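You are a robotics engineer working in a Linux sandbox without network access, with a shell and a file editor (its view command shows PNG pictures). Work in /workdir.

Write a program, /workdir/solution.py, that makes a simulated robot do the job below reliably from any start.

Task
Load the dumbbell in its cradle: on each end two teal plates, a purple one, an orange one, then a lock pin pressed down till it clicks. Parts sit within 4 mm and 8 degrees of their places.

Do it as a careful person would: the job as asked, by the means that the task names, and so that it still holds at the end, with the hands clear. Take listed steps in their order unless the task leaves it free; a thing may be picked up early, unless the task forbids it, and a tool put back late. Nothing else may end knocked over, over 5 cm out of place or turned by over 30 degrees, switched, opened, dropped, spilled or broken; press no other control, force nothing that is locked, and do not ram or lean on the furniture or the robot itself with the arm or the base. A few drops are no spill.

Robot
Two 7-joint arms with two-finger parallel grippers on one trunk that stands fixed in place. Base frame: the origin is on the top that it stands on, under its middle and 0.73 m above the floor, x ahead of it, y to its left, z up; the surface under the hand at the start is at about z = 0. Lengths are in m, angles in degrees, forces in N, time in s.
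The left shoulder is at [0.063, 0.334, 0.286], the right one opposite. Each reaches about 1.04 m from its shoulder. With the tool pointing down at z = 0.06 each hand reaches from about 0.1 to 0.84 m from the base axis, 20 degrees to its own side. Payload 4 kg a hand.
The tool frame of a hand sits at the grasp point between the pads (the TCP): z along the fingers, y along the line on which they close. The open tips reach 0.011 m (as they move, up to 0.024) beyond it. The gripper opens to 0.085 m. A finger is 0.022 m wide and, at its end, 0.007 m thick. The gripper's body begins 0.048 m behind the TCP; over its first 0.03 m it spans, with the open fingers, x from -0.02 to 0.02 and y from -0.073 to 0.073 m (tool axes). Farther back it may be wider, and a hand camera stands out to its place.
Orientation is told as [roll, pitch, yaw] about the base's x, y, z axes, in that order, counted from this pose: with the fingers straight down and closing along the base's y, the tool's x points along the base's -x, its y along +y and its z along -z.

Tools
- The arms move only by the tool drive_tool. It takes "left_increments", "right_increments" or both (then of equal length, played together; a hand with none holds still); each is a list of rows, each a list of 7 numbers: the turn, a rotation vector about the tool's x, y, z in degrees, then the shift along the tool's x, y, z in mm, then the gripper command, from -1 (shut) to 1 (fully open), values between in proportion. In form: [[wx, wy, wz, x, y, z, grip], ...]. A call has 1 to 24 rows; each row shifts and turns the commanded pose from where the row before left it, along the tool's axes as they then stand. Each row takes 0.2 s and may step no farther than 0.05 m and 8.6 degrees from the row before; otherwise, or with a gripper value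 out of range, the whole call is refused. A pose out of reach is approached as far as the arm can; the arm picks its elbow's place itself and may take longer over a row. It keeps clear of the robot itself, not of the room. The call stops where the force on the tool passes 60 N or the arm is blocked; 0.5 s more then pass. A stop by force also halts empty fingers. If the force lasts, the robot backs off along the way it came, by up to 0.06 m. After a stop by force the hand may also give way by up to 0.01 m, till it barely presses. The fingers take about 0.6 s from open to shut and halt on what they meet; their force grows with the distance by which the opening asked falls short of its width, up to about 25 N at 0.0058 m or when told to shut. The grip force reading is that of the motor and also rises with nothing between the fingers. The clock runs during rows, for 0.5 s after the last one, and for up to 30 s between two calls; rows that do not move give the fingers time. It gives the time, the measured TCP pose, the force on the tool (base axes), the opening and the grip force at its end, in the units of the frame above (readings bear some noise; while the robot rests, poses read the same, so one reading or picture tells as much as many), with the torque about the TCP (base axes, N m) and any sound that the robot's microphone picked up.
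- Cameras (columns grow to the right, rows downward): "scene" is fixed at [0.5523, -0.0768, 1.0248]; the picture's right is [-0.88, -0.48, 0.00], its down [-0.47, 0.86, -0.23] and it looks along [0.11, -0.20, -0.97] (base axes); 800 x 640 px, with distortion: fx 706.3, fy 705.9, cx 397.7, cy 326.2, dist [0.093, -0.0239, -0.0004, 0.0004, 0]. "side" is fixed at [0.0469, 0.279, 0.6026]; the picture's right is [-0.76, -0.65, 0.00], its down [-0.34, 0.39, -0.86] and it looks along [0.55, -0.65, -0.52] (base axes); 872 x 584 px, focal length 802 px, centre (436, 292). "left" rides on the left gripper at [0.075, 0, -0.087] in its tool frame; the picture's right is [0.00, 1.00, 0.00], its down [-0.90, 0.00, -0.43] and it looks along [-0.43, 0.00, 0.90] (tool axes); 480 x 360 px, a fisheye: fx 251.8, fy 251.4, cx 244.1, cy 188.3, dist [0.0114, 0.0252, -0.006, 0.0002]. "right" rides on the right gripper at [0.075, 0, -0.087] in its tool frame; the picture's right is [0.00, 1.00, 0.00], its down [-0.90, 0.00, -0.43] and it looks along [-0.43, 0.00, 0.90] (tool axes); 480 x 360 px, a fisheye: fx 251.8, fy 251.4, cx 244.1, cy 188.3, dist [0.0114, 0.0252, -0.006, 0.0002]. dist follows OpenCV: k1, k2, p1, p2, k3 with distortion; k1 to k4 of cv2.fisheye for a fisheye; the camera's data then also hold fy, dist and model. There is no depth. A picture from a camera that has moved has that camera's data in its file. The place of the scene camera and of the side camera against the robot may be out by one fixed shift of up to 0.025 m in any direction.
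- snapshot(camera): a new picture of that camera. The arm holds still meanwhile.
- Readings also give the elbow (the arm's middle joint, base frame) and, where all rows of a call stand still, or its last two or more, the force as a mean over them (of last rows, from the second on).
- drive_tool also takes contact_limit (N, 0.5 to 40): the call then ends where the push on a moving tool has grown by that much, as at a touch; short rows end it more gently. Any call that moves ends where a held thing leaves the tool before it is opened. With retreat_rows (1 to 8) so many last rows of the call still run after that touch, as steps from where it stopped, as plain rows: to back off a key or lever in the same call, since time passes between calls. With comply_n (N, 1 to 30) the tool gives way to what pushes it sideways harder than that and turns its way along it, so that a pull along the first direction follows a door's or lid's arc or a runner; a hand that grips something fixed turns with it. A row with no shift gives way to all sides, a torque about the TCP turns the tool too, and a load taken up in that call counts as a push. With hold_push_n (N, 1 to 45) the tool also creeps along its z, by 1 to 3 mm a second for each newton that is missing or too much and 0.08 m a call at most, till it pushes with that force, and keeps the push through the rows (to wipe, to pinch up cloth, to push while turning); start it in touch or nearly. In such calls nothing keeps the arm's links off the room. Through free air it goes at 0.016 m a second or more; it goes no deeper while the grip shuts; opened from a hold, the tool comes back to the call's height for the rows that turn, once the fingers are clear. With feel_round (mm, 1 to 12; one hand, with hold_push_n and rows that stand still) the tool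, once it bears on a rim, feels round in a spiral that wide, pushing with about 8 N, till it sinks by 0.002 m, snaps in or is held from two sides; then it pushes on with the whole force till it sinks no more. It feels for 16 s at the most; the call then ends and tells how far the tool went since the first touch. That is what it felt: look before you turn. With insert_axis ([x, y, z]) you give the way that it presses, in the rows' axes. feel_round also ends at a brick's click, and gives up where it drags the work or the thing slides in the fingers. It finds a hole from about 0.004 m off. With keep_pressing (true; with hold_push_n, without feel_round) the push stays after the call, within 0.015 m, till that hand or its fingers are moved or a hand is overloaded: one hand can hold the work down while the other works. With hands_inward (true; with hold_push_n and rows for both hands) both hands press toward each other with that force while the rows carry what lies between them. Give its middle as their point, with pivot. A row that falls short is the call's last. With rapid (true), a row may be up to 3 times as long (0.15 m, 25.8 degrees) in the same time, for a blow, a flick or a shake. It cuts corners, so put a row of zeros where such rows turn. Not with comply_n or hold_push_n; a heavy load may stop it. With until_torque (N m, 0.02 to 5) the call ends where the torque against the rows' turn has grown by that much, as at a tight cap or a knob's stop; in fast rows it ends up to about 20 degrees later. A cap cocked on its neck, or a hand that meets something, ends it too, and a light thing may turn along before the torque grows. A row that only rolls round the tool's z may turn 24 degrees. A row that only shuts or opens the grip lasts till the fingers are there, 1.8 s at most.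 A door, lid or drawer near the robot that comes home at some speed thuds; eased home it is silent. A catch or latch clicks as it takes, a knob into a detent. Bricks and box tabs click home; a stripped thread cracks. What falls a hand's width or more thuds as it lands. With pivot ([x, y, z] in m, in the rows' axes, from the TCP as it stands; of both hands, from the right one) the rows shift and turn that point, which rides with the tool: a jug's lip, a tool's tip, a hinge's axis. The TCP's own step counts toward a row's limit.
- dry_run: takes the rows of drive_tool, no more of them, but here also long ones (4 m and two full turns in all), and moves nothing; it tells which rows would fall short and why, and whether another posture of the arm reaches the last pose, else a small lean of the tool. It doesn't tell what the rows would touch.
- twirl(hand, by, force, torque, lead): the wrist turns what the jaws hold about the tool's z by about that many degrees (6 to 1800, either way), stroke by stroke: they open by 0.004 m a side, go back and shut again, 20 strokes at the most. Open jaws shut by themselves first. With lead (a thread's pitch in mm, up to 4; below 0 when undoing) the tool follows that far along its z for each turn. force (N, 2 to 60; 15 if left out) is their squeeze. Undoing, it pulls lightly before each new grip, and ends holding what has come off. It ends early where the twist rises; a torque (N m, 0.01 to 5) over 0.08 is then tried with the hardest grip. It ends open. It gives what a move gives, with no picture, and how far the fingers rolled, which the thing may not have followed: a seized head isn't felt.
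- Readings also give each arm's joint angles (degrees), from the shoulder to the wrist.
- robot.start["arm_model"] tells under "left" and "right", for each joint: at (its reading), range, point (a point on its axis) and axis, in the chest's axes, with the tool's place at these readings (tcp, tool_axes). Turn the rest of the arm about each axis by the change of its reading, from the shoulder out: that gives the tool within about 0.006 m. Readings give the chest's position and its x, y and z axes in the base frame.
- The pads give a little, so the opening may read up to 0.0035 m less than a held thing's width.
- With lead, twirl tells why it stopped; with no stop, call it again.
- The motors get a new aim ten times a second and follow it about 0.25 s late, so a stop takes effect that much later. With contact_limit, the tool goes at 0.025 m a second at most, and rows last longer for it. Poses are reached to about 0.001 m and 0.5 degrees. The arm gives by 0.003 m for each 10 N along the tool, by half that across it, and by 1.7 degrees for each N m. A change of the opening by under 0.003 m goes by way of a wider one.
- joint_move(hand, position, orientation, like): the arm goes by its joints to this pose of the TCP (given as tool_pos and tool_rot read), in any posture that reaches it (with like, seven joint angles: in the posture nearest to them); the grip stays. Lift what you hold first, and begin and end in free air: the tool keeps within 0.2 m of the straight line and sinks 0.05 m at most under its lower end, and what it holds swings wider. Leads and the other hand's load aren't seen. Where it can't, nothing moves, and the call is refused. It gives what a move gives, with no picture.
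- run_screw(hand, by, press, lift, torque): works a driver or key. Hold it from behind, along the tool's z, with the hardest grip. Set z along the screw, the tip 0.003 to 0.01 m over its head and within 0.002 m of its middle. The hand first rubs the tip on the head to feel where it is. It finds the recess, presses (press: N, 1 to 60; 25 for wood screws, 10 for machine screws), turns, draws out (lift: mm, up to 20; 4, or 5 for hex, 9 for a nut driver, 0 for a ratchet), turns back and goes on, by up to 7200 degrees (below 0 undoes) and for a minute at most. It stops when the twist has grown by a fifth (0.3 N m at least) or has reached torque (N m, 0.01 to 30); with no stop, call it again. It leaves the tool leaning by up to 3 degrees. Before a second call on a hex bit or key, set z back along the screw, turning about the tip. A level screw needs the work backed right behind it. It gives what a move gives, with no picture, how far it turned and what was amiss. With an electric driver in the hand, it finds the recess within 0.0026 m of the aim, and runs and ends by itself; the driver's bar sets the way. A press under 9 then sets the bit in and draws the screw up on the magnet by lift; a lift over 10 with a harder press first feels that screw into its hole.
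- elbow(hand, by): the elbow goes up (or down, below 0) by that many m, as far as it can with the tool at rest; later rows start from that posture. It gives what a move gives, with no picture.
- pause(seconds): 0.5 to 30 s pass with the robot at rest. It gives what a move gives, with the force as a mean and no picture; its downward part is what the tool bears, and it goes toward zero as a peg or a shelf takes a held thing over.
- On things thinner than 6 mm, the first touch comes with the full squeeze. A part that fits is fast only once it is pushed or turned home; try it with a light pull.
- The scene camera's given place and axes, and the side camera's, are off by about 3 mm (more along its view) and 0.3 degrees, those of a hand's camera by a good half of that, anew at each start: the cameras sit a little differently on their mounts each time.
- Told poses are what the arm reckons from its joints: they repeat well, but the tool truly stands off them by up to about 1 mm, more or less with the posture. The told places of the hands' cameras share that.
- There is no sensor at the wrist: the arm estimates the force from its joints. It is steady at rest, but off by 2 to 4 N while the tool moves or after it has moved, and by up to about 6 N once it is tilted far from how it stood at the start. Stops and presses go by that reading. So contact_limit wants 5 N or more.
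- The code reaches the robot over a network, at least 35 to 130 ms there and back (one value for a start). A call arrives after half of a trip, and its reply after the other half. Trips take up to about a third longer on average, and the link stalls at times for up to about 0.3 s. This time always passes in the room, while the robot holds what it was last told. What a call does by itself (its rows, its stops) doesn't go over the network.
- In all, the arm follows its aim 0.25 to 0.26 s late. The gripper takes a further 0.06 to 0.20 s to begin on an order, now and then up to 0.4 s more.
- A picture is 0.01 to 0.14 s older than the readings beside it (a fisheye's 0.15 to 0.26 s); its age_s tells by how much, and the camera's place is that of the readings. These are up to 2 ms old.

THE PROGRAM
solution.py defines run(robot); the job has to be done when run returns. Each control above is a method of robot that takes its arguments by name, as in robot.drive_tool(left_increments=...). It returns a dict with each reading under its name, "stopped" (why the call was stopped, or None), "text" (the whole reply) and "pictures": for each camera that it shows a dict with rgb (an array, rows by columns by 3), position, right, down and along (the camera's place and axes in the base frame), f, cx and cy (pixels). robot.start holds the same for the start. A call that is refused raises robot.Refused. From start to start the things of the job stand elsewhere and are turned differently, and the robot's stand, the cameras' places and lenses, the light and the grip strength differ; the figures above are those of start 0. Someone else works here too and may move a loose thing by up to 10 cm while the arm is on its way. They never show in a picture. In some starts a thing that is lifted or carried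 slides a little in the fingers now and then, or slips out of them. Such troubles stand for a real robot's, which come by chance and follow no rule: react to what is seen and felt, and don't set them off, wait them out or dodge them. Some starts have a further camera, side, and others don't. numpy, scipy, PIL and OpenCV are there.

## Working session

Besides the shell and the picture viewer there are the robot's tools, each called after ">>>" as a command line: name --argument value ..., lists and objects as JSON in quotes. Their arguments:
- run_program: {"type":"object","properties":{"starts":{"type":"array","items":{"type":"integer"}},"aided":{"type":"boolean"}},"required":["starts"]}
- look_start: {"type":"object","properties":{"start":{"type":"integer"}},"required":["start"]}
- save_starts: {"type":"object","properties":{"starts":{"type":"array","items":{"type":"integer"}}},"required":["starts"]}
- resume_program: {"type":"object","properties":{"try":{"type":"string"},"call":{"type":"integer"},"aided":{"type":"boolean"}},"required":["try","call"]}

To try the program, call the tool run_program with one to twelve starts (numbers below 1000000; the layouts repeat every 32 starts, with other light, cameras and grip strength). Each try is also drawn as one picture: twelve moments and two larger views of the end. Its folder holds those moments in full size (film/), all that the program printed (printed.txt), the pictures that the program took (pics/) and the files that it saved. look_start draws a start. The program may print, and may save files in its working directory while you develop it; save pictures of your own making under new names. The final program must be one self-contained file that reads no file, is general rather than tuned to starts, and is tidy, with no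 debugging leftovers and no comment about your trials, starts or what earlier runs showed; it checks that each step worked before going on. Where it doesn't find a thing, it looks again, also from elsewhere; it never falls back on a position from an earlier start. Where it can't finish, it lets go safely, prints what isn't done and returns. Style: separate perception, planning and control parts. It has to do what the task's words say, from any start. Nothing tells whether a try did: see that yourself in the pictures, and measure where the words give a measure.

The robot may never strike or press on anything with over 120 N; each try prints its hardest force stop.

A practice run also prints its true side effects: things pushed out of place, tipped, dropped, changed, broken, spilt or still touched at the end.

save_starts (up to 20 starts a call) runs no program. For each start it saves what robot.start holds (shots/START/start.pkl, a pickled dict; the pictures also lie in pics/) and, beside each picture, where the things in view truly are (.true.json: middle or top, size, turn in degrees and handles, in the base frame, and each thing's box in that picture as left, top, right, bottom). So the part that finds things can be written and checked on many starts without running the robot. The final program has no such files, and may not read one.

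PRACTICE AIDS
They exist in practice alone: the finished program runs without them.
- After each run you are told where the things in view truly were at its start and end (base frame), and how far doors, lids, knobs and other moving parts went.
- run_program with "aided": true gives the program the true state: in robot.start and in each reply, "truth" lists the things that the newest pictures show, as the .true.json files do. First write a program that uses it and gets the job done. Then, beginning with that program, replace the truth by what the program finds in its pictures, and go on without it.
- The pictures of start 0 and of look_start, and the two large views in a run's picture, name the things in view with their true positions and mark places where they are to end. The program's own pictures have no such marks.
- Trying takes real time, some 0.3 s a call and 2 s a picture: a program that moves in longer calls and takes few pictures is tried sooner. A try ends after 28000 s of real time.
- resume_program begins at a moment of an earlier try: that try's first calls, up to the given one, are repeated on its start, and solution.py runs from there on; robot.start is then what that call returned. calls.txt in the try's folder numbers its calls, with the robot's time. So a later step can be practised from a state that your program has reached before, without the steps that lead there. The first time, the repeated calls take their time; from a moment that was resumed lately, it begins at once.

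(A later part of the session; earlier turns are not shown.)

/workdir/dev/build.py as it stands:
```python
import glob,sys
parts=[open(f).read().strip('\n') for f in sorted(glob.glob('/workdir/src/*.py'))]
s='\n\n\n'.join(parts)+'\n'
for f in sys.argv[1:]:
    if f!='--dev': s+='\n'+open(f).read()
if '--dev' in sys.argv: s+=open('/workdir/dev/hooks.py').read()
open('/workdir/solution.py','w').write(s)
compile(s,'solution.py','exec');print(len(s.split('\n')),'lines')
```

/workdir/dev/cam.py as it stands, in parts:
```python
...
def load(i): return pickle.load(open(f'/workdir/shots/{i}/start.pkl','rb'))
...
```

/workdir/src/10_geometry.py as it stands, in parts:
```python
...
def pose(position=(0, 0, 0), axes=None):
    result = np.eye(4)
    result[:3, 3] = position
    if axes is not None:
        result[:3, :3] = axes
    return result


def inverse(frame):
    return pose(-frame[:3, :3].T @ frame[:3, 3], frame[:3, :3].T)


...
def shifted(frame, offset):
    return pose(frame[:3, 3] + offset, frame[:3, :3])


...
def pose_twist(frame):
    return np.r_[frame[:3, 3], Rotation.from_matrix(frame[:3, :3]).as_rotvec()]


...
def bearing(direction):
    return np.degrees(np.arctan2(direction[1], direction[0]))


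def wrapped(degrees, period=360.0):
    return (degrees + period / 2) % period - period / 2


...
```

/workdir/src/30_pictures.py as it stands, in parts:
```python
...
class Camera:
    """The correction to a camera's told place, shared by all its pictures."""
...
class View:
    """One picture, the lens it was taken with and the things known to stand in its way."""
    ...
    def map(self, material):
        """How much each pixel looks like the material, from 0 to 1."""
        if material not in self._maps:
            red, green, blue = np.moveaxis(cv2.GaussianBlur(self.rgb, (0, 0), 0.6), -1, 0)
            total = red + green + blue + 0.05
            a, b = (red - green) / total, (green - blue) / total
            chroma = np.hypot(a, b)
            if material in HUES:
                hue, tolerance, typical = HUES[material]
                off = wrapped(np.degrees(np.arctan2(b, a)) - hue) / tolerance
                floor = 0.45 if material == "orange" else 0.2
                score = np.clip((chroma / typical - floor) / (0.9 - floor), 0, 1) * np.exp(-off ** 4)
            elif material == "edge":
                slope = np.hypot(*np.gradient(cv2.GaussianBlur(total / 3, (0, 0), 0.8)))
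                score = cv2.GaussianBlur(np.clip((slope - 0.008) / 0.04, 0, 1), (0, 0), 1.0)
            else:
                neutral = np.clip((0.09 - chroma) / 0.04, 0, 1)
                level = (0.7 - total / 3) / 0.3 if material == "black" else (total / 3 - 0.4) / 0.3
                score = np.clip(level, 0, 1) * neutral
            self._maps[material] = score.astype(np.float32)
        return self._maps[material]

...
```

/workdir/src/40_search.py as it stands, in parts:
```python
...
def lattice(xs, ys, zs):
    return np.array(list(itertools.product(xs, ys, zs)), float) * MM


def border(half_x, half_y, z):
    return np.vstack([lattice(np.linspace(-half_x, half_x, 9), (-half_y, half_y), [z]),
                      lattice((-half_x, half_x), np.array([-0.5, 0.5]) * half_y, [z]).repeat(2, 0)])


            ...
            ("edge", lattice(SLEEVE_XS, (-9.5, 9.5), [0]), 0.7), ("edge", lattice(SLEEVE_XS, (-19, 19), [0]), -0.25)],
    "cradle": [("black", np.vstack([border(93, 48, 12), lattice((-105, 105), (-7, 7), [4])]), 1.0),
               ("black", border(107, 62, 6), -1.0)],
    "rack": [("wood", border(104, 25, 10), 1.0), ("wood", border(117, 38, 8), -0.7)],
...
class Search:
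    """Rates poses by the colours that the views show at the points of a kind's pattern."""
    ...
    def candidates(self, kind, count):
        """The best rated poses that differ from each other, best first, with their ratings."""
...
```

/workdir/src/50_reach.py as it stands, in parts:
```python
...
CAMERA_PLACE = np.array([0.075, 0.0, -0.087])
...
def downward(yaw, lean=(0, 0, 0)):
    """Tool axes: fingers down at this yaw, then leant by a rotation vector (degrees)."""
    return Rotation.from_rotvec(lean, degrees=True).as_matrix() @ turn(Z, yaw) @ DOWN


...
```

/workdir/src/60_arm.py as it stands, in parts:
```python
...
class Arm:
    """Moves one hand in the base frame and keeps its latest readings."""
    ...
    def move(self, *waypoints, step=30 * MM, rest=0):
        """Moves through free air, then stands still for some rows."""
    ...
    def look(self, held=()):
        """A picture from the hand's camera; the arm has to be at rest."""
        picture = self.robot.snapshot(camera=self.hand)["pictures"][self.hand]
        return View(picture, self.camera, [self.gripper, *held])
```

View /workdir/v/m.png

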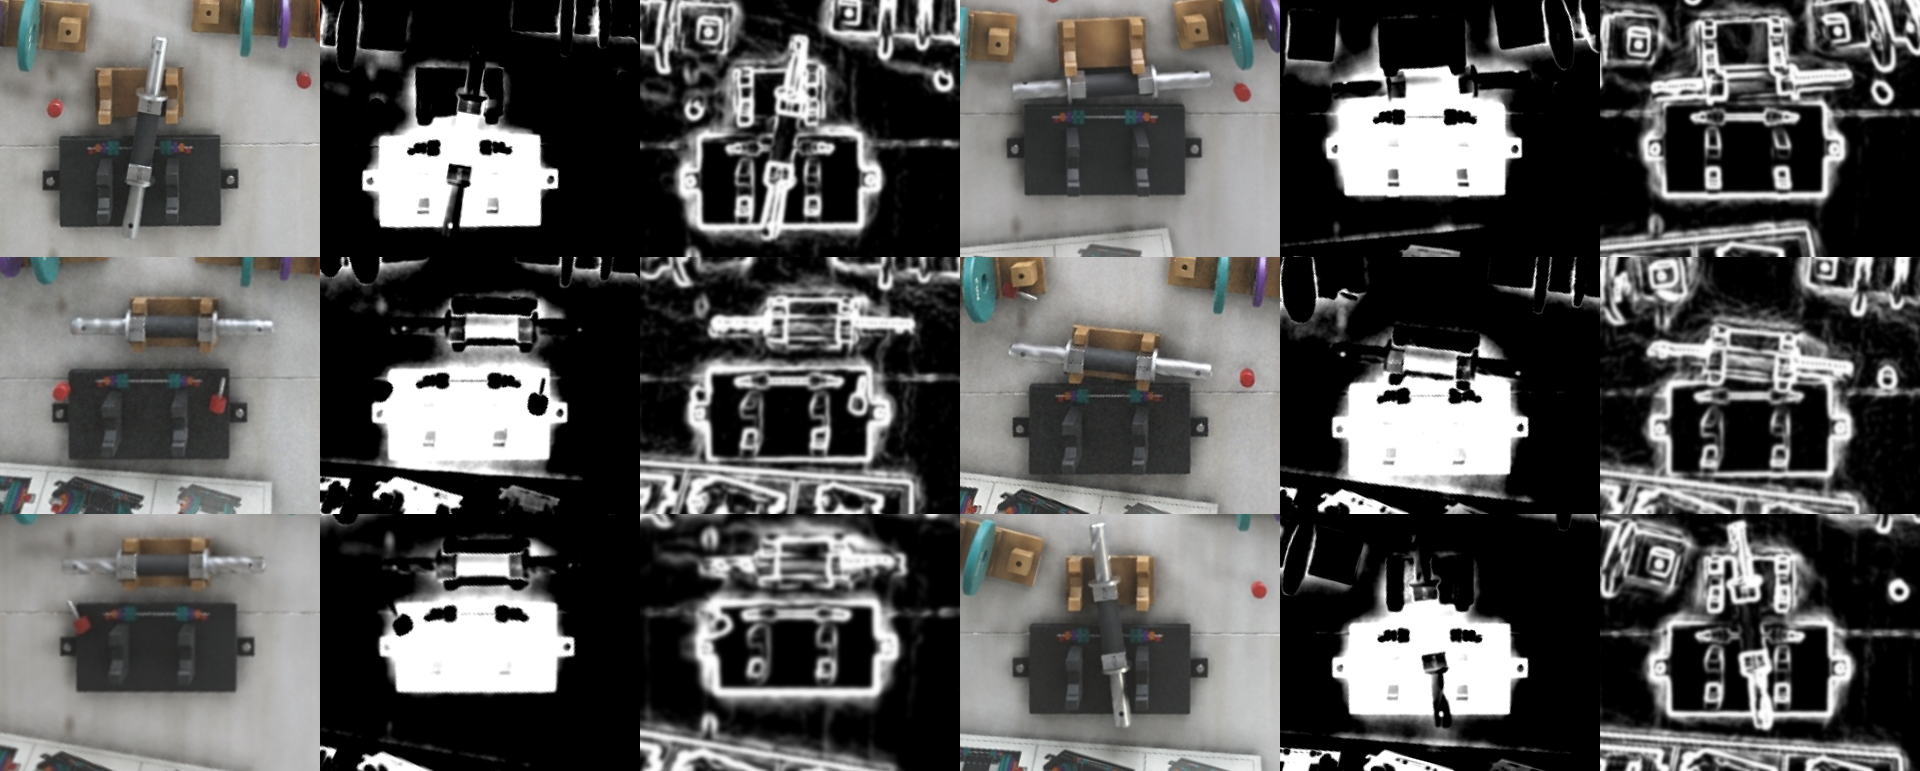

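```bash
cd /workdir; python3 - <<'E'
p='/workdir/src/30_pictures.py';s=open(p).read()
s=s.replace('level = (0.7 - total / 3) / 0.3 if material == "black" else (total / 3 - 0.4) / 0.3','level = (0.6 - total / 3) / 0.3 if material == "black" else (total / 3 - 0.4) / 0.3')
open(p,'w').write(s)
p='/workdir/src/40_search.py';s=open(p).read()
s=s.replace('''lattice((-105, 105), (-7, 7), [4])]), 1.0),
               ("black", border(107, 62, 6), -1.0)],''','''lattice((-105, 105), (-7, 7), [4])]), 0.8),
               ("black", border(107, 62, 6), -0.7), ("edge", border(99, 54, 10), 0.4)],''')
open(p,'w').write(s)
E
cat > /tmp/a.py <<'E'
exec(open('/workdir/dev/lib.py').read())
import time
for i in range(32):
    s=load(i);t0=time.time();v=View(s['pictures']['scene'],Camera())
    S=Search([v],(.33,-.7),(.8,.0));C=S.candidates('cradle',3)
    print(i,[((f[:2,3]*1e3).round().tolist(),round(wrapped(bearing(f[:3,0]),180)),round(float(r),2)) for f,r in C],round(time.time()-t0,1))
E
python3 /tmp/a.py
cat > dev/e3.py <<'E'
def run(robot):
    L=Arm(robot,'left');L.move(pose([.35,.35,.38],L.aim[:3,:3]),step=.048)
    a=Arm(robot,'right');a.reply=L.reply
    a.move(shifted(a.aim,Z*max(0,.33-a.aim[2,3])),pose([.23,-.36,.33],downward(90)),step=.048)
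    v=View(robot.snapshot(camera='scene')['pictures']['scene'],Camera())
    c=Search([v],(.33,-.7),(.8,.0)).candidates('cradle',3)[0][0][:3,3]
    print(c)
    def at(x,y,z,yaw,lean=(0,0,0)):
        ax=downward(yaw,lean);p=pose(np.array([x,y,z])-ax@CAMERA_PLACE,ax)
        a.move(p,step=.048,rest=3);a.look()
    at(c[0]-.12,c[1]+.01,.33,90)
    at(c[0]+.10,c[1]+.01,.33,90)
    at(c[0]+.06,c[1]+.08,.27,180)
    at(c[0]+.14,c[1]+.19,.33,270)
    at(c[0]-.12,c[1]+.19,.33,270)
    f=lambda p:[*np.degrees(pose_twist(inverse(a.aim)@p)[3:]),*(pose_twist(inverse(a.aim)@p)[:3]*1e3),1]
    r=robot.dry_run(right_increments=[[float(x) for x in f(pose([.83,-.2,.1],downward(270)))],[0,0,0,0,0,-20,1]]);print(r.keys(),r['text'])
E
python3 dev/build.py dev/e3.py --dev
```

```text
0 [([535.0, -428.0], 0, 0.94), ([525.0, -403.0], 38, 0.57), ([486.0, -469.0], 90, 0.57)] 0.2
1 [([554.0, -477.0], 0, 0.91), ([555.0, -460.0], -15, 0.6), ([602.0, -477.0], 0, 0.51)] 0.2
2 [([536.0, -465.0], 1, 0.91), ([530.0, -443.0], 13, 0.6), ([505.0, -418.0], 60, 0.59)] 0.2
3 [([539.0, -426.0], -1, 0.78), ([527.0, -411.0], 12, 0.61), ([559.0, -392.0], -50, 0.52)] 0.2
4 [([540.0, -434.0], 0, 0.85), ([550.0, -410.0], -35, 0.58), ([571.0, -379.0], -61, 0.54)] 0.2
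5 [([548.0, -404.0], -1, 0.94), ([621.0, -403.0], 0, 0.66), ([498.0, -402.0], 0, 0.65)] 0.2
6 [([540.0, -530.0], 0, 1.03), ([471.0, -531.0], 1, 0.55), ([610.0, -529.0], 0, 0.54)] 0.2
7 [([523.0, -419.0], 0, 0.96), ([590.0, -420.0], -1, 0.54), ([457.0, -423.0], 2, 0.54)] 0.2
8 [([644.0, -425.0], 1, 0.99), ([663.0, -393.0], -50, 0.6), ([624.0, -392.0], 49, 0.53)] 0.2
9 [([531.0, -470.0], 0, 0.86), ([475.0, -473.0], 4, 0.54), ([601.0, -469.0], 0, 0.5)] 0.2
10 [([531.0, -428.0], 0, 0.88), ([545.0, -408.0], -20, 0.56), ([564.0, -380.0], -61, 0.51)] 0.2
11 [([578.0, -475.0], 0, 0.98), ([590.0, -447.0], -40, 0.56), ([623.0, -476.0], -1, 0.56)] 0.2
12 [([531.0, -416.0], 0, 1.01), ([479.0, -462.0], 80, 0.61), ([527.0, -393.0], 20, 0.6)] 0.2
13 [([546.0, -432.0], 0, 0.85), ([497.0, -479.0], -75, 0.59), ([568.0, -399.0], -51, 0.57)] 0.2
14 [([527.0, -421.0], 0, 0.91), ([574.0, -420.0], 0, 0.56), ([456.0, -420.0], 0, 0.56)] 0.2
15 [([559.0, -410.0], 0, 0.93), ([548.0, -385.0], 39, 0.57), ([589.0, -385.0], -31, 0.53)] 0.2
16 [([537.0, -396.0], 0, 0.92), ([465.0, -396.0], 0, 0.53), ([581.0, -379.0], 9, 0.49)] 0.2
17 [([520.0, -430.0], 0, 0.96), ([484.0, -431.0], 0, 0.49)] 0.2
18 [([554.0, -402.0], -2, 0.85), ([577.0, -366.0], -50, 0.58), ([534.0, -367.0], 49, 0.57)] 0.2
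19 [([546.0, -434.0], 0, 0.87), ([541.0, -457.0], -4, 0.74), ([535.0, -420.0], 45, 0.58)] 0.2
20 [([537.0, -501.0], 0, 0.99), ([588.0, -502.0], -1, 0.58), ([491.0, -502.0], 0, 0.56)] 0.2
21 [([551.0, -462.0], 0, 1.02), ([602.0, -462.0], 0, 0.58), ([505.0, -462.0], 0, 0.56)] 0.2
22 [([537.0, -409.0], 1, 0.95)] 0.2
23 [([546.0, -454.0], -1, 0.81), ([541.0, -477.0], -5, 0.71), ([511.0, -504.0], 36, 0.52)] 0.2
24 [([549.0, -404.0], 0, 0.95), ([564.0, -374.0], -40, 0.53), ([484.0, -411.0], 4, 0.52)] 0.2
25 [([554.0, -404.0], 0, 0.94), ([486.0, -406.0], 1, 0.55), ([561.0, -378.0], -39, 0.54)] 0.2
26 [([548.0, -412.0], 0, 0.95), ([529.0, -379.0], 49, 0.54), ([568.0, -379.0], -50, 0.52)] 0.2
27 [([537.0, -504.0], 0, 0.95), ([583.0, -504.0], 0, 0.53), ([483.0, -504.0], 0, 0.51)] 0.2
28 [([575.0, -468.0], 0, 0.89), ([520.0, -469.0], 0, 0.59), ([597.0, -469.0], 0, 0.55)] 0.2
29 [([529.0, -413.0], 0, 0.94), ([479.0, -413.0], 1, 0.56), ([600.0, -413.0], 0, 0.52)] 0.2
30 [([555.0, -418.0], 0, 0.88), ([560.0, -394.0], -35, 0.58), ([504.0, -466.0], 80, 0.52)] 0.2
31 [([651.0, -528.0], 0, 0.91), ([661.0, -506.0], -36, 0.58), ([621.0, -479.0], 60, 0.5)] 0.2
977 lines
```

>>> run_program --starts '[0,2,3,5,8,9,14,16,17,18,23,31]' --aided true

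```text
start 0: the program ran to its end; ended at 22 s after 14 calls; force stops 0; side effects: none; picture: runs/008_start0/film.png
truly, at the start (base frame, m): dumbbell bar middle [0.557, -0.305, 0.032], turned 178.0 degrees; large weight plate middle [0.317, -0.225, 0.054], turned -88.0 degrees; large weight plate middle [0.407, -0.222, 0.054], turned -88.0 degrees; medium weight plate middle [0.362, -0.224, 0.044], turned -88.0 degrees; small weight plate middle [0.272, -0.227, 0.037], turned -88.0 degrees; large weight plate middle [0.69, -0.207, 0.054], turned -94.0 degrees; large weight plate middle [0.825, -0.216, 0.054], turned -94.0 degrees; medium weight plate middle [0.735, -0.21, 0.044], turned -94.0 degrees; small weight plate middle [0.78, -0.213, 0.037], turned -94.0 degrees; lock pin middle [0.47, -0.407, 0.021], turned -102.0 degrees; lock pin middle [0.621, -0.384, 0.021], turned -18.0 degrees; dumbbell leaflet middle [0.463, -0.589, 0.133], turned 169.0 degrees; bar rest middle [0.557, -0.305, 0.019], turned 178.0 degrees; plate rack middle [0.362, -0.224, 0.019], turned -178.0 degrees
truly, at the end (base frame, m): dumbbell bar middle [0.557, -0.305, 0.032], turned 178.0 degrees; large weight plate middle [0.317, -0.225, 0.054], turned -88.0 degrees; large weight plate middle [0.407, -0.222, 0.054], turned -88.0 degrees; medium weight plate middle [0.362, -0.224, 0.044], turned -88.0 degrees; small weight plate middle [0.272, -0.227, 0.037], turned -88.0 degrees; large weight plate middle [0.69, -0.207, 0.054], turned -94.0 degrees; large weight plate middle [0.825, -0.216, 0.054], turned -94.0 degrees; medium weight plate middle [0.735, -0.21, 0.044], turned -94.0 degrees; small weight plate middle [0.78, -0.213, 0.037], turned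 -94.0 degrees; lock pin middle [0.47, -0.407, 0.021], turned -102.0 degrees; lock pin middle [0.621, -0.384, 0.021], turned -18.0 degrees; plate rack middle [0.362, -0.224, 0.019], turned -178.0 degrees; bar rest middle [0.557, -0.305, 0.019], turned 178.0 degrees; dumbbell leaflet middle [0.463, -0.589, 0.133], turned 169.0 degrees; plate rack middle [0.735, -0.21, 0.019], turned 176.0 degrees
  [1] drive 8  t 4.7 [350.3, 350.2, 379.8] [0.1, -0.1, -0.1] F [-0.7, -0.3, -0.3] T [0.02, -0.08, 0.13] gap 85.1 0.1 q [60, -9, 55, 98, 7, 87, 175]
  [2] drive 13  t 7.9 [230.2, -360.5, 329.6] [0.0, 0.1, 90.0] F [1.2, -0.5, 0.3] T [-0.04, 0.19, -0.05] gap 85.1 0.0 q [30, -23, 23, 118, 9, 83, -99]
  [3] shot 0 scene
[ 0.53458579 -0.42782763  0.        ]
  [4] drive 8  t 10.4 [414.6, -343.4, 242.5] [0.0, 0.1, 89.9] F [0.2, 0.4, -1.1] T [-0.19, 0.11, 0.03] gap 85.1 0.1 q [26, 11, 34, 108, -7, 62, -80]
  [5] shot 1 right
  [6] drive 8  t 12.6 [634.4, -343.2, 242.3] [0.0, 0.1, 89.9] F [-0.7, -1.2, -0.6] T [0.11, -0.01, -0.03] gap 85.1 0.1 q [14, 41, 32, 63, -21, 81, -75]
  [7] shot 2 right
  [8] drive 15  t 16.2 [519.7, -348.1, 182.9] [0.3, -0.1, -179.9] F [1.0, -1.2, 0.4] T [0.16, 0.26, -0.11] gap 85.1 0.0 q [5, 27, 10, 95, -5, 58, 7]
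  [9] shot 3 right
  [10] drive 15  t 19.8 [674.1, -313.3, 242.4] [-0.1, -0.1, -90.2] F [0.4, -1.0, -0.4] T [0.17, 0.15, -0.05] gap 85.1 0.1 q [-2, 46, -9, 49, 7, 85, 85]
  [11] shot 4 right
  [12] drive 9  t 22.2 [414.1, -312.7, 242.3] [-0.1, -0.1, -90.2] F [0.8, -0.1, -0.6] T [0.03, 0.25, -0.07] gap 85.1 0.1 q [-9, 11, -13, 107, 3, 62, 84]
  [13] shot 5 right
dict_keys(['stopped', 'text', 'right hand would fall short', 'truth', 'pictures']) right hand would fall short: row 1, 2 (row 1: joint 4 at its end (1 is at the shoulder); short by 0.062 m and 0.0 degrees; no clear posture reaches the last pose from here; it does with the tool turned by [21.0, -21.0, 0.0] degrees about the base axes)
real time 39 s, cpu 1 s

start 2: the program ran to its end; ended at 23 s after 14 calls; force stops 0; side effects: none; picture: runs/008_start2/film.png
truly, at the start (base frame, m): dumbbell bar middle [0.548, -0.402, 0.031], turned 80.0 degrees; large weight plate middle [0.322, -0.262, 0.054], turned -95.0 degrees; large weight plate middle [0.411, -0.269, 0.054], turned -95.0 degrees; medium weight plate middle [0.366, -0.266, 0.044], turned -95.0 degrees; small weight plate middle [0.277, -0.258, 0.037], turned -95.0 degrees; large weight plate middle [0.672, -0.254, 0.054], turned -94.0 degrees; large weight plate middle [0.807, -0.263, 0.054], turned -94.0 degrees; medium weight plate middle [0.717, -0.257, 0.044], turned -94.0 degrees; small weight plate middle [0.762, -0.26, 0.037], turned -94.0 degrees; lock pin middle [0.439, -0.366, 0.021], turned -5.0 degrees; lock pin middle [0.742, -0.334, 0.021], turned 12.0 degrees; dumbbell leaflet middle [0.455, -0.708, 0.133], turned -177.0 degrees; plate rack middle [0.366, -0.266, 0.019], turned 175.0 degrees; bar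 rest middle [0.54, -0.355, 0.019], turned 180.0 degrees
truly, at the end (base frame, m): dumbbell bar middle [0.548, -0.402, 0.031], turned 80.0 degrees; large weight plate middle [0.322, -0.262, 0.054], turned -95.0 degrees; large weight plate middle [0.411, -0.269, 0.054], turned -95.0 degrees; medium weight plate middle [0.366, -0.266, 0.044], turned -95.0 degrees; small weight plate middle [0.277, -0.258, 0.037], turned -95.0 degrees; large weight plate middle [0.672, -0.254, 0.054], turned -94.0 degrees; large weight plate middle [0.807, -0.263, 0.054], turned -94.0 degrees; medium weight plate middle [0.717, -0.257, 0.044], turned -94.0 degrees; small weight plate middle [0.762, -0.26, 0.037], turned -94.0 degrees; lock pin middle [0.439, -0.366, 0.021], turned -5.0 degrees; lock pin middle [0.742, -0.334, 0.021], turned 12.0 degrees; plate rack middle [0.366, -0.266, 0.019], turned 175.0 degrees; bar rest middle [0.54, -0.355, 0.019], turned 180.0 degrees; plate rack middle [0.717, -0.257, 0.019], turned 176.0 degrees; dumbbell leaflet middle [0.455, -0.708, 0.133], turned -177.0 degrees
  [1] drive 9  t 3.7 [349.9, 349.7, 379.9] [0.0, 0.0, -0.1] F [-1.4, -1.9, 0.8] T [0.63, -0.27, -0.1] gap 85.1 0.1 q [59, -9, 55, 98, 7, 88, 175]
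  [2] drive 13  t 7.0 [229.6, -359.7, 330.3] [-0.1, 0.0, 90.1] F [-1.4, -1.1, 0.9] T [0.35, -0.25, 0.01] gap 85.1 0.1 q [7, -20, 11, 118, 4, 82, -88]
  [3] shot 0 scene
[ 0.53606655 -0.45180378  0.        ]
  [4] drive 8  t 9.6 [416.4, -367.2, 243.0] [0.1, 0.0, 90.2] F [-0.4, -0.9, -0.4] T [0.25, -0.13, 0.07] gap 85.1 0.2 q [6, 11, 14, 107, -3, 62, -80]
  [5] shot 1 right
  [6] drive 8  t 12.1 [636.5, -367.2, 243.4] [0.1, 0.0, 90.1] F [0.2, -1.0, -0.8] T [0.28, -0.07, 0.05] gap 85.1 0.0 q [4, 40, 16, 61, -10, 80, -80]
  [7] shot 2 right
  [8] drive 15  t 15.9 [521.6, -372.2, 183.8] [0.0, 0.1, 179.9] F [0.0, -1.8, 0.2] T [0.39, -0.03, 0.06] gap 85.1 0.2 q [-9, 28, -6, 94, 3, 58, 2]
  [9] shot 3 right
  [10] drive 15  t 19.7 [675.7, -336.9, 243.3] [0.1, 0.0, -90.0] F [0.9, -0.7, -1.2] T [0.17, 0.03, -0.02] gap 85.1 0.0 q [-10, 48, -25, 48, 18, 86, 82]
  [11] shot 4 right
  [12] drive 9  t 22.3 [416.3, -336.6, 243.6] [0.2, 0.0, -90.0] F [0.5, -1.1, -0.6] T [0.21, -0.01, 0.05] gap 85.1 0.1 q [-26, 13, -30, 106, 7, 62, 83]
  [13] shot 5 right
dict_keys(['stopped', 'text', 'right hand would fall short', 'truth', 'pictures']) right hand would fall short: row 1, 2 (row 1: joint 4 at its end (1 is at the shoulder); short by 0.063 m and 0.0 degrees; no clear posture reaches the last pose from here; it does with the tool turned by [21.0, -21.0, 0.0] degrees about the base axes)
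real time 43 s, cpu 1 s

start 3: the program ran to its end; ended at 22 s after 14 calls; force stops 0; side effects: none; picture: runs/008_start3/film.png
truly, at the start (base frame, m): dumbbell bar middle [0.547, -0.33, 0.02], turned -176.0 degrees; large weight plate middle [0.275, -0.265, 0.054], turned -94.0 degrees; large weight plate middle [0.365, -0.271, 0.054], turned -94.0 degrees; medium weight plate middle [0.32, -0.268, 0.044], turned -94.0 degrees; small weight plate middle [0.23, -0.262, 0.037], turned -94.0 degrees; large weight plate middle [0.695, -0.253, 0.054], turned -82.0 degrees; large weight plate middle [0.829, -0.234, 0.054], turned -82.0 degrees; medium weight plate middle [0.739, -0.246, 0.044], turned -82.0 degrees; small weight plate middle [0.784, -0.24, 0.037], turned -82.0 degrees; lock pin middle [0.476, -0.214, 0.021], turned -107.0 degrees; lock pin middle [0.705, -0.334, 0.021], turned 54.0 degrees; dumbbell leaflet middle [0.419, -0.63, 0.133], turned -175.0 degrees
truly, at the end (base frame, m): dumbbell bar middle [0.547, -0.33, 0.02], turned -176.0 degrees; large weight plate middle [0.275, -0.265, 0.054], turned -94.0 degrees; large weight plate middle [0.365, -0.271, 0.054], turned -94.0 degrees; medium weight plate middle [0.32, -0.268, 0.044], turned -94.0 degrees; small weight plate middle [0.23, -0.262, 0.037], turned -94.0 degrees; large weight plate middle [0.695, -0.253, 0.054], turned -82.0 degrees; large weight plate middle [0.829, -0.234, 0.054], turned -82.0 degrees; medium weight plate middle [0.739, -0.246, 0.044], turned -82.0 degrees; small weight plate middle [0.784, -0.24, 0.037], turned -82.0 degrees; lock pin middle [0.476, -0.214, 0.021], turned -107.0 degrees; lock pin middle [0.705, -0.334,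 0.021], turned 54.0 degrees; plate rack middle [0.32, -0.268, 0.019], turned 176.0 degrees; bar rest middle [0.537, -0.282, 0.019], turned -178.0 degrees; dumbbell leaflet middle [0.419, -0.63, 0.133], turned -175.0 degrees; plate rack middle [0.739, -0.246, 0.019], turned -172.0 degrees
  [1] drive 8  t 4.7 [350.4, 350.2, 380.0] [0.0, 0.0, -0.1] F [0.0, -0.2, 1.9] T [0.18, 0.0, -0.16] gap 85.2 0.0 q [59, -8, 55, 97, 7, 87, 175]
  [2] drive 13  t 7.9 [229.9, -359.6, 330.0] [0.0, 0.5, 90.2] F [-0.4, 0.0, -1.4] T [-0.05, -0.3, -0.05] gap 85.2 0.0 q [-9, -19, 0, 117, 1, 82, -81]
  [3] shot 0 scene
[ 0.53854391 -0.42585064  0.        ]
  [4] drive 8  t 10.3 [418.5, -341.1, 242.7] [-0.1, 0.0, 89.9] F [-0.3, 1.3, -3.1] T [-0.01, -0.22, -0.04] gap 85.2 0.0 q [-5, 11, -4, 107, 1, 62, -89]
  [5] shot 1 right
  [6] drive 8  t 12.5 [638.8, -341.0, 242.8] [-0.1, 0.0, 89.9] F [-1.3, 1.5, -0.3] T [-0.3, -0.3, -0.29] gap 85.2 0.1 q [-2, 40, -1, 61, 1, 80, -89]
  [7] shot 2 right
  [8] drive 15  t 16.2 [524.0, -346.3, 182.5] [0.2, 0.1, 179.8] F [1.2, 1.4, 0.7] T [-0.26, 0.21, -0.07] gap 85.2 0.1 q [-18, 30, -24, 93, 14, 59, -11]
  [9] shot 3 right
  [10] drive 15  t 19.8 [679.0, -311.6, 242.2] [0.0, 0.1, -90.1] F [-1.6, 1.0, -1.9] T [-0.22, -0.32, -0.12] gap 85.2 0.1 q [-12, 52, -42, 46, 31, 90, 74]
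  [11] shot 4 right
  [12] drive 9  t 22.2 [418.5, -310.9, 242.3] [0.0, 0.1, -90.1] F [0.7, 0.7, -1.0] T [-0.04, -0.07, -0.12] gap 85.2 0.0 q [-40, 19, -56, 105, 17, 65, 68]
  [13] shot 5 right
dict_keys(['stopped', 'text', 'right hand would fall short', 'truth', 'pictures']) right hand would fall short: row 1, 2 (row 1: joint 4 at its end (1 is at the shoulder); short by 0.062 m and 0.0 degrees; no clear posture reaches the last pose from here; it does with the tool turned by [21.0, -21.0, 0.0] degrees about the base axes)
real time 39 s, cpu 1 s

start 5: the program ran to its end; ended at 21 s after 14 calls; force stops 0; side effects: none; picture: runs/008_start5/film.png
truly, at the start (base frame, m): dumbbell bar middle [0.715, -0.368, 0.021], turned -166.0 degrees; large weight plate middle [0.283, -0.267, 0.054], turned -84.0 degrees; large weight plate middle [0.373, -0.258, 0.054], turned -84.0 degrees; medium weight plate middle [0.328, -0.263, 0.044], turned -84.0 degrees; small weight plate middle [0.238, -0.272, 0.037], turned -84.0 degrees; large weight plate middle [0.658, -0.211, 0.054], turned -93.0 degrees; large weight plate middle [0.792, -0.218, 0.054], turned -93.0 degrees; medium weight plate middle [0.702, -0.213, 0.044], turned -93.0 degrees; small weight plate middle [0.747, -0.216, 0.037], turned -93.0 degrees; lock pin middle [0.427, -0.37, 0.021], turned 171.0 degrees; lock pin middle [0.619, -0.289, 0.021], turned -103.0 degrees; dumbbell leaflet middle [0.431, -0.653, 0.133], turned 179.0 degrees; plate rack middle [0.328, -0.263, 0.019], turned -174.0 degrees; bar rest middle [0.54, -0.305, 0.019], turned 180.0 degrees
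truly, at the end (base frame, m): dumbbell bar middle [0.715, -0.368, 0.021], turned -166.0 degrees; large weight plate middle [0.283, -0.267, 0.054], turned -84.0 degrees; large weight plate middle [0.373, -0.258, 0.054], turned -84.0 degrees; medium weight plate middle [0.328, -0.263, 0.044], turned -84.0 degrees; small weight plate middle [0.238, -0.272, 0.037], turned -84.0 degrees; large weight plate middle [0.658, -0.211, 0.054], turned -93.0 degrees; large weight plate middle [0.792, -0.218, 0.054], turned -93.0 degrees; medium weight plate middle [0.702, -0.213, 0.044], turned -93.0 degrees; small weight plate middle [0.747, -0.216, 0.037], turned -93.0 degrees; lock pin middle [0.427, -0.37, 0.021], turned 171.0 degrees; lock pin middle [0.619, -0.289, 0.021], turned -103.0 degrees; plate rack middle [0.328, -0.263, 0.019], turned -174.0 degrees; bar rest middle [0.54, -0.305, 0.019], turned 180.0 degrees; plate rack middle [0.702, -0.213, 0.019], turned 177.0 degrees; dumbbell leaflet middle [0.431, -0.653, 0.133], turned 179.0 degrees
  [1] drive 10  t 3.7 [350.4, 349.5, 379.5] [0.0, 0.0, -0.1] F [0.6, -1.1, 0.3] T [0.16, 0.12, 0.01] gap 85.2 0.0 q [60, -8, 55, 98, 7, 87, 175]
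  [2] drive 13  t 6.9 [229.7, -360.3, 329.9] [-0.2, 0.3, 90.0] F [-0.1, -0.7, 0.9] T [0.12, -0.02, 0.19] gap 85.2 0.1 q [18, -21, 17, 118, 6, 83, -93]
  [3] shot 0 scene
[ 0.54884562 -0.40280091  0.        ]
  [4] drive 8  t 9.3 [429.0, -317.8, 242.9] [-0.1, 0.2, 89.8] F [0.3, 0.5, 0.2] T [-0.13, 0.12, 0.15] gap 85.2 0.1 q [17, 12, 19, 106, -4, 63, -87]
  [5] shot 1 right
  [6] drive 8  t 11.5 [648.7, -317.8, 243.4] [0.0, 0.0, 89.9] F [-0.4, 0.6, -0.4] T [-0.07, 0.06, 0.05] gap 85.2 0.1 q [10, 42, 20, 58, -13, 82, -83]
  [7] shot 2 right
  [8] drive 15  t 15.1 [533.7, -323.1, 183.3] [0.0, 0.1, 179.7] F [-0.6, 0.5, -0.1] T [-0.04, 0.05, 0.11] gap 85.2 0.1 q [-1, 29, -2, 92, 1, 59, -2]
  [9] shot 3 right
  [10] drive 15  t 18.8 [688.3, -288.3, 242.6] [0.2, 0.1, -90.0] F [-1.4, -0.6, 1.3] T [0.07, -0.09, 0.2] gap 85.2 0.1 q [-3, 50, -21, 43, 16, 88, 79]
  [11] shot 4 right
  [12] drive 9  t 21.2 [428.5, -288.2, 242.9] [0.0, 0.1, -90.0] F [0.0, 1.3, 0.4] T [-0.26, 0.07, 0.18] gap 85.2 0.0 q [-15, 15, -27, 104, 7, 63, 76]
  [13] shot 5 right
dict_keys(['stopped', 'text', 'right hand would fall short', 'truth', 'pictures']) right hand would fall short: row 1, 2 (row 1: joint 4 at its end (1 is at the shoulder); short by 0.062 m and 0.0 degrees; no clear posture reaches the last pose from here; it does with the tool turned by [21.0, -21.0, 0.0] degrees about the base axes)
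real time 43 s, cpu 1 s

start 8: the program crashed; ended at 20 s after 10 calls; force stops 0; side effects: none; picture: runs/008_start8/film.png
truly, at the start (base frame, m): dumbbell bar middle [0.64, -0.305, 0.032], turned 180.0 degrees; large weight plate middle [0.438, -0.193, 0.054], turned -90.0 degrees; large weight plate middle [0.528, -0.194, 0.054], turned -90.0 degrees; medium weight plate middle [0.483, -0.194, 0.044], turned -90.0 degrees; small weight plate middle [0.393, -0.193, 0.037], turned -90.0 degrees; large weight plate middle [0.718, -0.219, 0.054], turned -93.0 degrees; large weight plate middle [0.853, -0.227, 0.054], turned -93.0 degrees; medium weight plate middle [0.763, -0.222, 0.044], turned -93.0 degrees; small weight plate middle [0.808, -0.224, 0.037], turned -93.0 degrees; lock pin middle [0.531, -0.361, 0.021], turned -98.0 degrees; lock pin middle [0.64, -0.251, 0.021], turned -1.0 degrees; dumbbell leaflet middle [0.581, -0.619, 0.133], turned 163.0 degrees; plate rack middle [0.483, -0.193, 0.019], turned 180.0 degrees; bar rest middle [0.64, -0.305, 0.019], turned 180.0 degrees; plate rack middle [0.763, -0.222, 0.019], turned 177.0 degrees
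truly, at the end (base frame, m): dumbbell bar middle [0.64, -0.305, 0.032], turned 180.0 degrees; large weight plate middle [0.438, -0.193, 0.054], turned -90.0 degrees; large weight plate middle [0.528, -0.194, 0.054], turned -90.0 degrees; medium weight plate middle [0.483, -0.194, 0.044], turned -90.0 degrees; small weight plate middle [0.393, -0.193, 0.037], turned -90.0 degrees; large weight plate middle [0.718, -0.219, 0.054], turned -93.0 degrees; large weight plate middle [0.853, -0.227, 0.054], turned -93.0 degrees; medium weight plate middle [0.763, -0.222, 0.044], turned -93.0 degrees; small weight plate middle [0.808, -0.224, 0.037], turned -93.0 degrees; lock pin middle [0.531, -0.361, 0.021], turned -98.0 degrees; lock pin middle [0.64, -0.251, 0.021], turned -1.0 degrees; plate rack middle [0.763, -0.222, 0.019], turned 177.0 degrees; bar rest middle [0.64, -0.305, 0.019], turned 180.0 degrees; small disc middle [1.005, -0.285, 0.004], turned 180.0 degrees; bulging disc middle [1.005, -0.358, 0.005], turned 180.0 degrees; top knob middle [1.005, -0.425, 0.008], turned 180.0 degrees
  [1] drive 9  t 4.3 [349.5, 349.6, 379.2] [-0.2, -0.3, 0.0] F [-1.3, 0.4, -0.1] T [-0.17, -0.06, -0.14] gap 85.0 0.0 q [-72, 35, -114, 95, 32, 99, 139]
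  [2] drive 13  t 7.4 [229.4, -360.4, 330.1] [0.0, -0.1, 90.1] F [0.3, 0.9, 2.3] T [-0.11, 0.24, 0.19] gap 85.0 0.1 q [54, -29, 34, 118, 16, 87, -114]
  [3] shot 0 scene
[ 0.64477373 -0.42557561  0.        ]
  [4] drive 10  t 10.6 [524.4, -340.2, 243.0] [0.1, -0.2, 90.0] F [-0.8, 0.9, 1.1] T [-0.27, 0.01, 0.13] gap 85.0 0.0 q [34, 32, 58, 89, -28, 75, -63]
  [5] shot 1 right
  [6] drive 8  t 13.7 [744.7, -339.7, 242.9] [0.0, -0.2, 90.0] F [-1.2, 1.7, 0.7] T [-0.34, -0.09, 0.3] gap 85.0 0.1 q [1, 67, 46, 5, -45, 110, -87]
  [7] shot 2 right
  [8] drive 15  t 17.5 [629.2, -345.0, 183.0] [0.0, -0.1, -180.0] F [-1.2, 0.5, 1.0] T [0.01, -0.02, 0.2] gap 85.0 0.0 q [15, 43, 32, 70, -22, 72, 17]
  [9] shot 3 right
  [10] drive 15  t 20.4 [751.0, -317.9, 230.5] [0.3, 0.0, -108.9] F [-1.5, 1.4, 1.2] T [-0.14, -0.08, 0.25] gap 85.0 0.1 q [1, 68, 17, 2, -17, 109, 71]
real time 36 s, cpu 1 s
Traceback (most recent call last):
  File "solution.py", line 974, in run
    try: _run(_Spy(robot))
         ~~~~^^^^^^^^^^^^^
  File "solution.py", line 945, in run
    at(c[0]+.14,c[1]+.19,.33,270)
    ~~^^^^^^^^^^^^^^^^^^^^^^^^^^^
  File "solution.py", line 941, in at
    a.move(p,step=.048,rest=3);a.look()
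    ~~~~~~^^^^^^^^^^^^^^^^^^^^
  File "solution.py", line 921, in move
    raise Trouble(f"the {self.hand} arm fell short by {off / MM:.0f} mm")
<run_path>.Trouble: the right arm fell short by 37 mm

start 9: the program ran to its end; ended at 22 s after 14 calls; force stops 0; side effects: none; picture: runs/008_start9/film.png
truly, at the start (base frame, m): dumbbell bar middle [0.504, -0.373, 0.032], turned -173.0 degrees; large weight plate middle [0.288, -0.249, 0.054], turned -91.0 degrees; large weight plate middle [0.378, -0.25, 0.054], turned -91.0 degrees; medium weight plate middle [0.333, -0.249, 0.044], turned -91.0 degrees; small weight plate middle [0.243, -0.248, 0.037], turned -91.0 degrees; large weight plate middle [0.65, -0.275, 0.054], turned -91.0 degrees; large weight plate middle [0.785, -0.276, 0.054], turned -91.0 degrees; medium weight plate middle [0.695, -0.275, 0.044], turned -91.0 degrees; small weight plate middle [0.74, -0.276, 0.037], turned -91.0 degrees; lock pin middle [0.416, -0.276, 0.019], turned -110.0 degrees; lock pin middle [0.744, -0.203, 0.021], turned 143.0 degrees; dumbbell leaflet middle [0.517, -0.736, 0.133], turned 172.0 degrees; bar rest middle [0.504, -0.373, 0.019], turned -173.0 degrees; plate rack middle [0.333, -0.249, 0.019], turned 179.0 degrees
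truly, at the end (base frame, m): dumbbell bar middle [0.504, -0.373, 0.032], turned -173.0 degrees; large weight plate middle [0.288, -0.249, 0.054], turned -91.0 degrees; large weight plate middle [0.378, -0.25, 0.054], turned -91.0 degrees; medium weight plate middle [0.333, -0.249, 0.044], turned -91.0 degrees; small weight plate middle [0.243, -0.248, 0.037], turned -91.0 degrees; large weight plate middle [0.65, -0.275, 0.054], turned -91.0 degrees; large weight plate middle [0.785, -0.276, 0.054], turned -91.0 degrees; medium weight plate middle [0.695, -0.275, 0.044], turned -91.0 degrees; small weight plate middle [0.74, -0.276, 0.037], turned -91.0 degrees; lock pin middle [0.416, -0.276, 0.019], turned -110.0 degrees; lock pin middle [0.744, -0.203, 0.021], turned 143.0 degrees; bar rest middle [0.504, -0.373, 0.019], turned -173.0 degrees; plate rack middle [0.333, -0.249, 0.019], turned 179.0 degrees; plate rack middle [0.695, -0.275, 0.019], turned 179.0 degrees; dumbbell leaflet middle [0.517, -0.736, 0.133], turned 172.0 degrees
  [1] drive 9  t 3.4 [350.1, 350.4, 380.1] [-0.1, 0.0, 0.0] F [-1.0, 1.0, 1.1] T [-0.21, -0.3, 0.0] gap 85.3 0.1 q [59, -8, 55, 97, 7, 88, 175]
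  [2] drive 13  t 6.6 [229.8, -359.9, 330.3] [-0.4, 0.2, 90.2] F [1.5, 0.6, 2.3] T [-0.04, 0.21, -0.2] gap 85.3 0.0 q [12, -21, 14, 118, 5, 82, -90]
  [3] shot 0 scene
[ 0.53043703 -0.46953009  0.        ]
  [4] drive 8  t 9.1 [410.7, -384.9, 242.3] [0.1, 0.1, 89.9] F [-0.2, 0.1, 1.4] T [0.01, 0.12, 0.03] gap 85.3 0.0 q [9, 11, 21, 108, -4, 62, -76]
  [5] shot 1 right
  [6] drive 8  t 11.4 [630.5, -384.8, 242.7] [0.1, 0.0, 90.0] F [0.0, 0.1, 0.9] T [-0.01, 0.21, -0.07] gap 85.3 0.1 q [5, 40, 21, 63, -14, 80, -76]
  [7] shot 2 right
  [8] drive 15  t 15.2 [515.2, -389.6, 183.3] [0.0, 0.0, 180.0] F [1.8, -0.4, 2.5] T [0.17, 0.34, -0.11] gap 85.3 0.0 q [-8, 27, 0, 95, 0, 58, 7]
  [9] shot 3 right
  [10] drive 15  t 18.9 [670.1, -354.6, 242.6] [0.1, 0.1, -90.2] F [0.0, 1.2, 1.5] T [-0.03, -0.04, -0.05] gap 85.3 0.1 q [-10, 46, -20, 50, 15, 85, 84]
  [11] shot 4 right
  [12] drive 9  t 21.4 [410.2, -354.2, 242.7] [0.1, 0.1, -90.2] F [0.4, -0.3, 2.7] T [0.21, 0.2, -0.2] gap 85.3 0.0 q [-25, 12, -25, 107, 5, 62, 88]
  [13] shot 5 right
dict_keys(['stopped', 'text', 'right hand would fall short', 'truth', 'pictures']) right hand would fall short: row 1, 2 (row 1: joint 4 at its end (1 is at the shoulder); short by 0.061 m and 0.0 degrees; no clear posture reaches the last pose from here; it does with the tool turned by [21.0, -21.0, 0.0] degrees about the base axes)
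real time 46 s, cpu 1 s

start 14: the program ran to its end; ended at 23 s after 14 calls; force stops 0; side effects: none; picture: runs/008_start14/film.png
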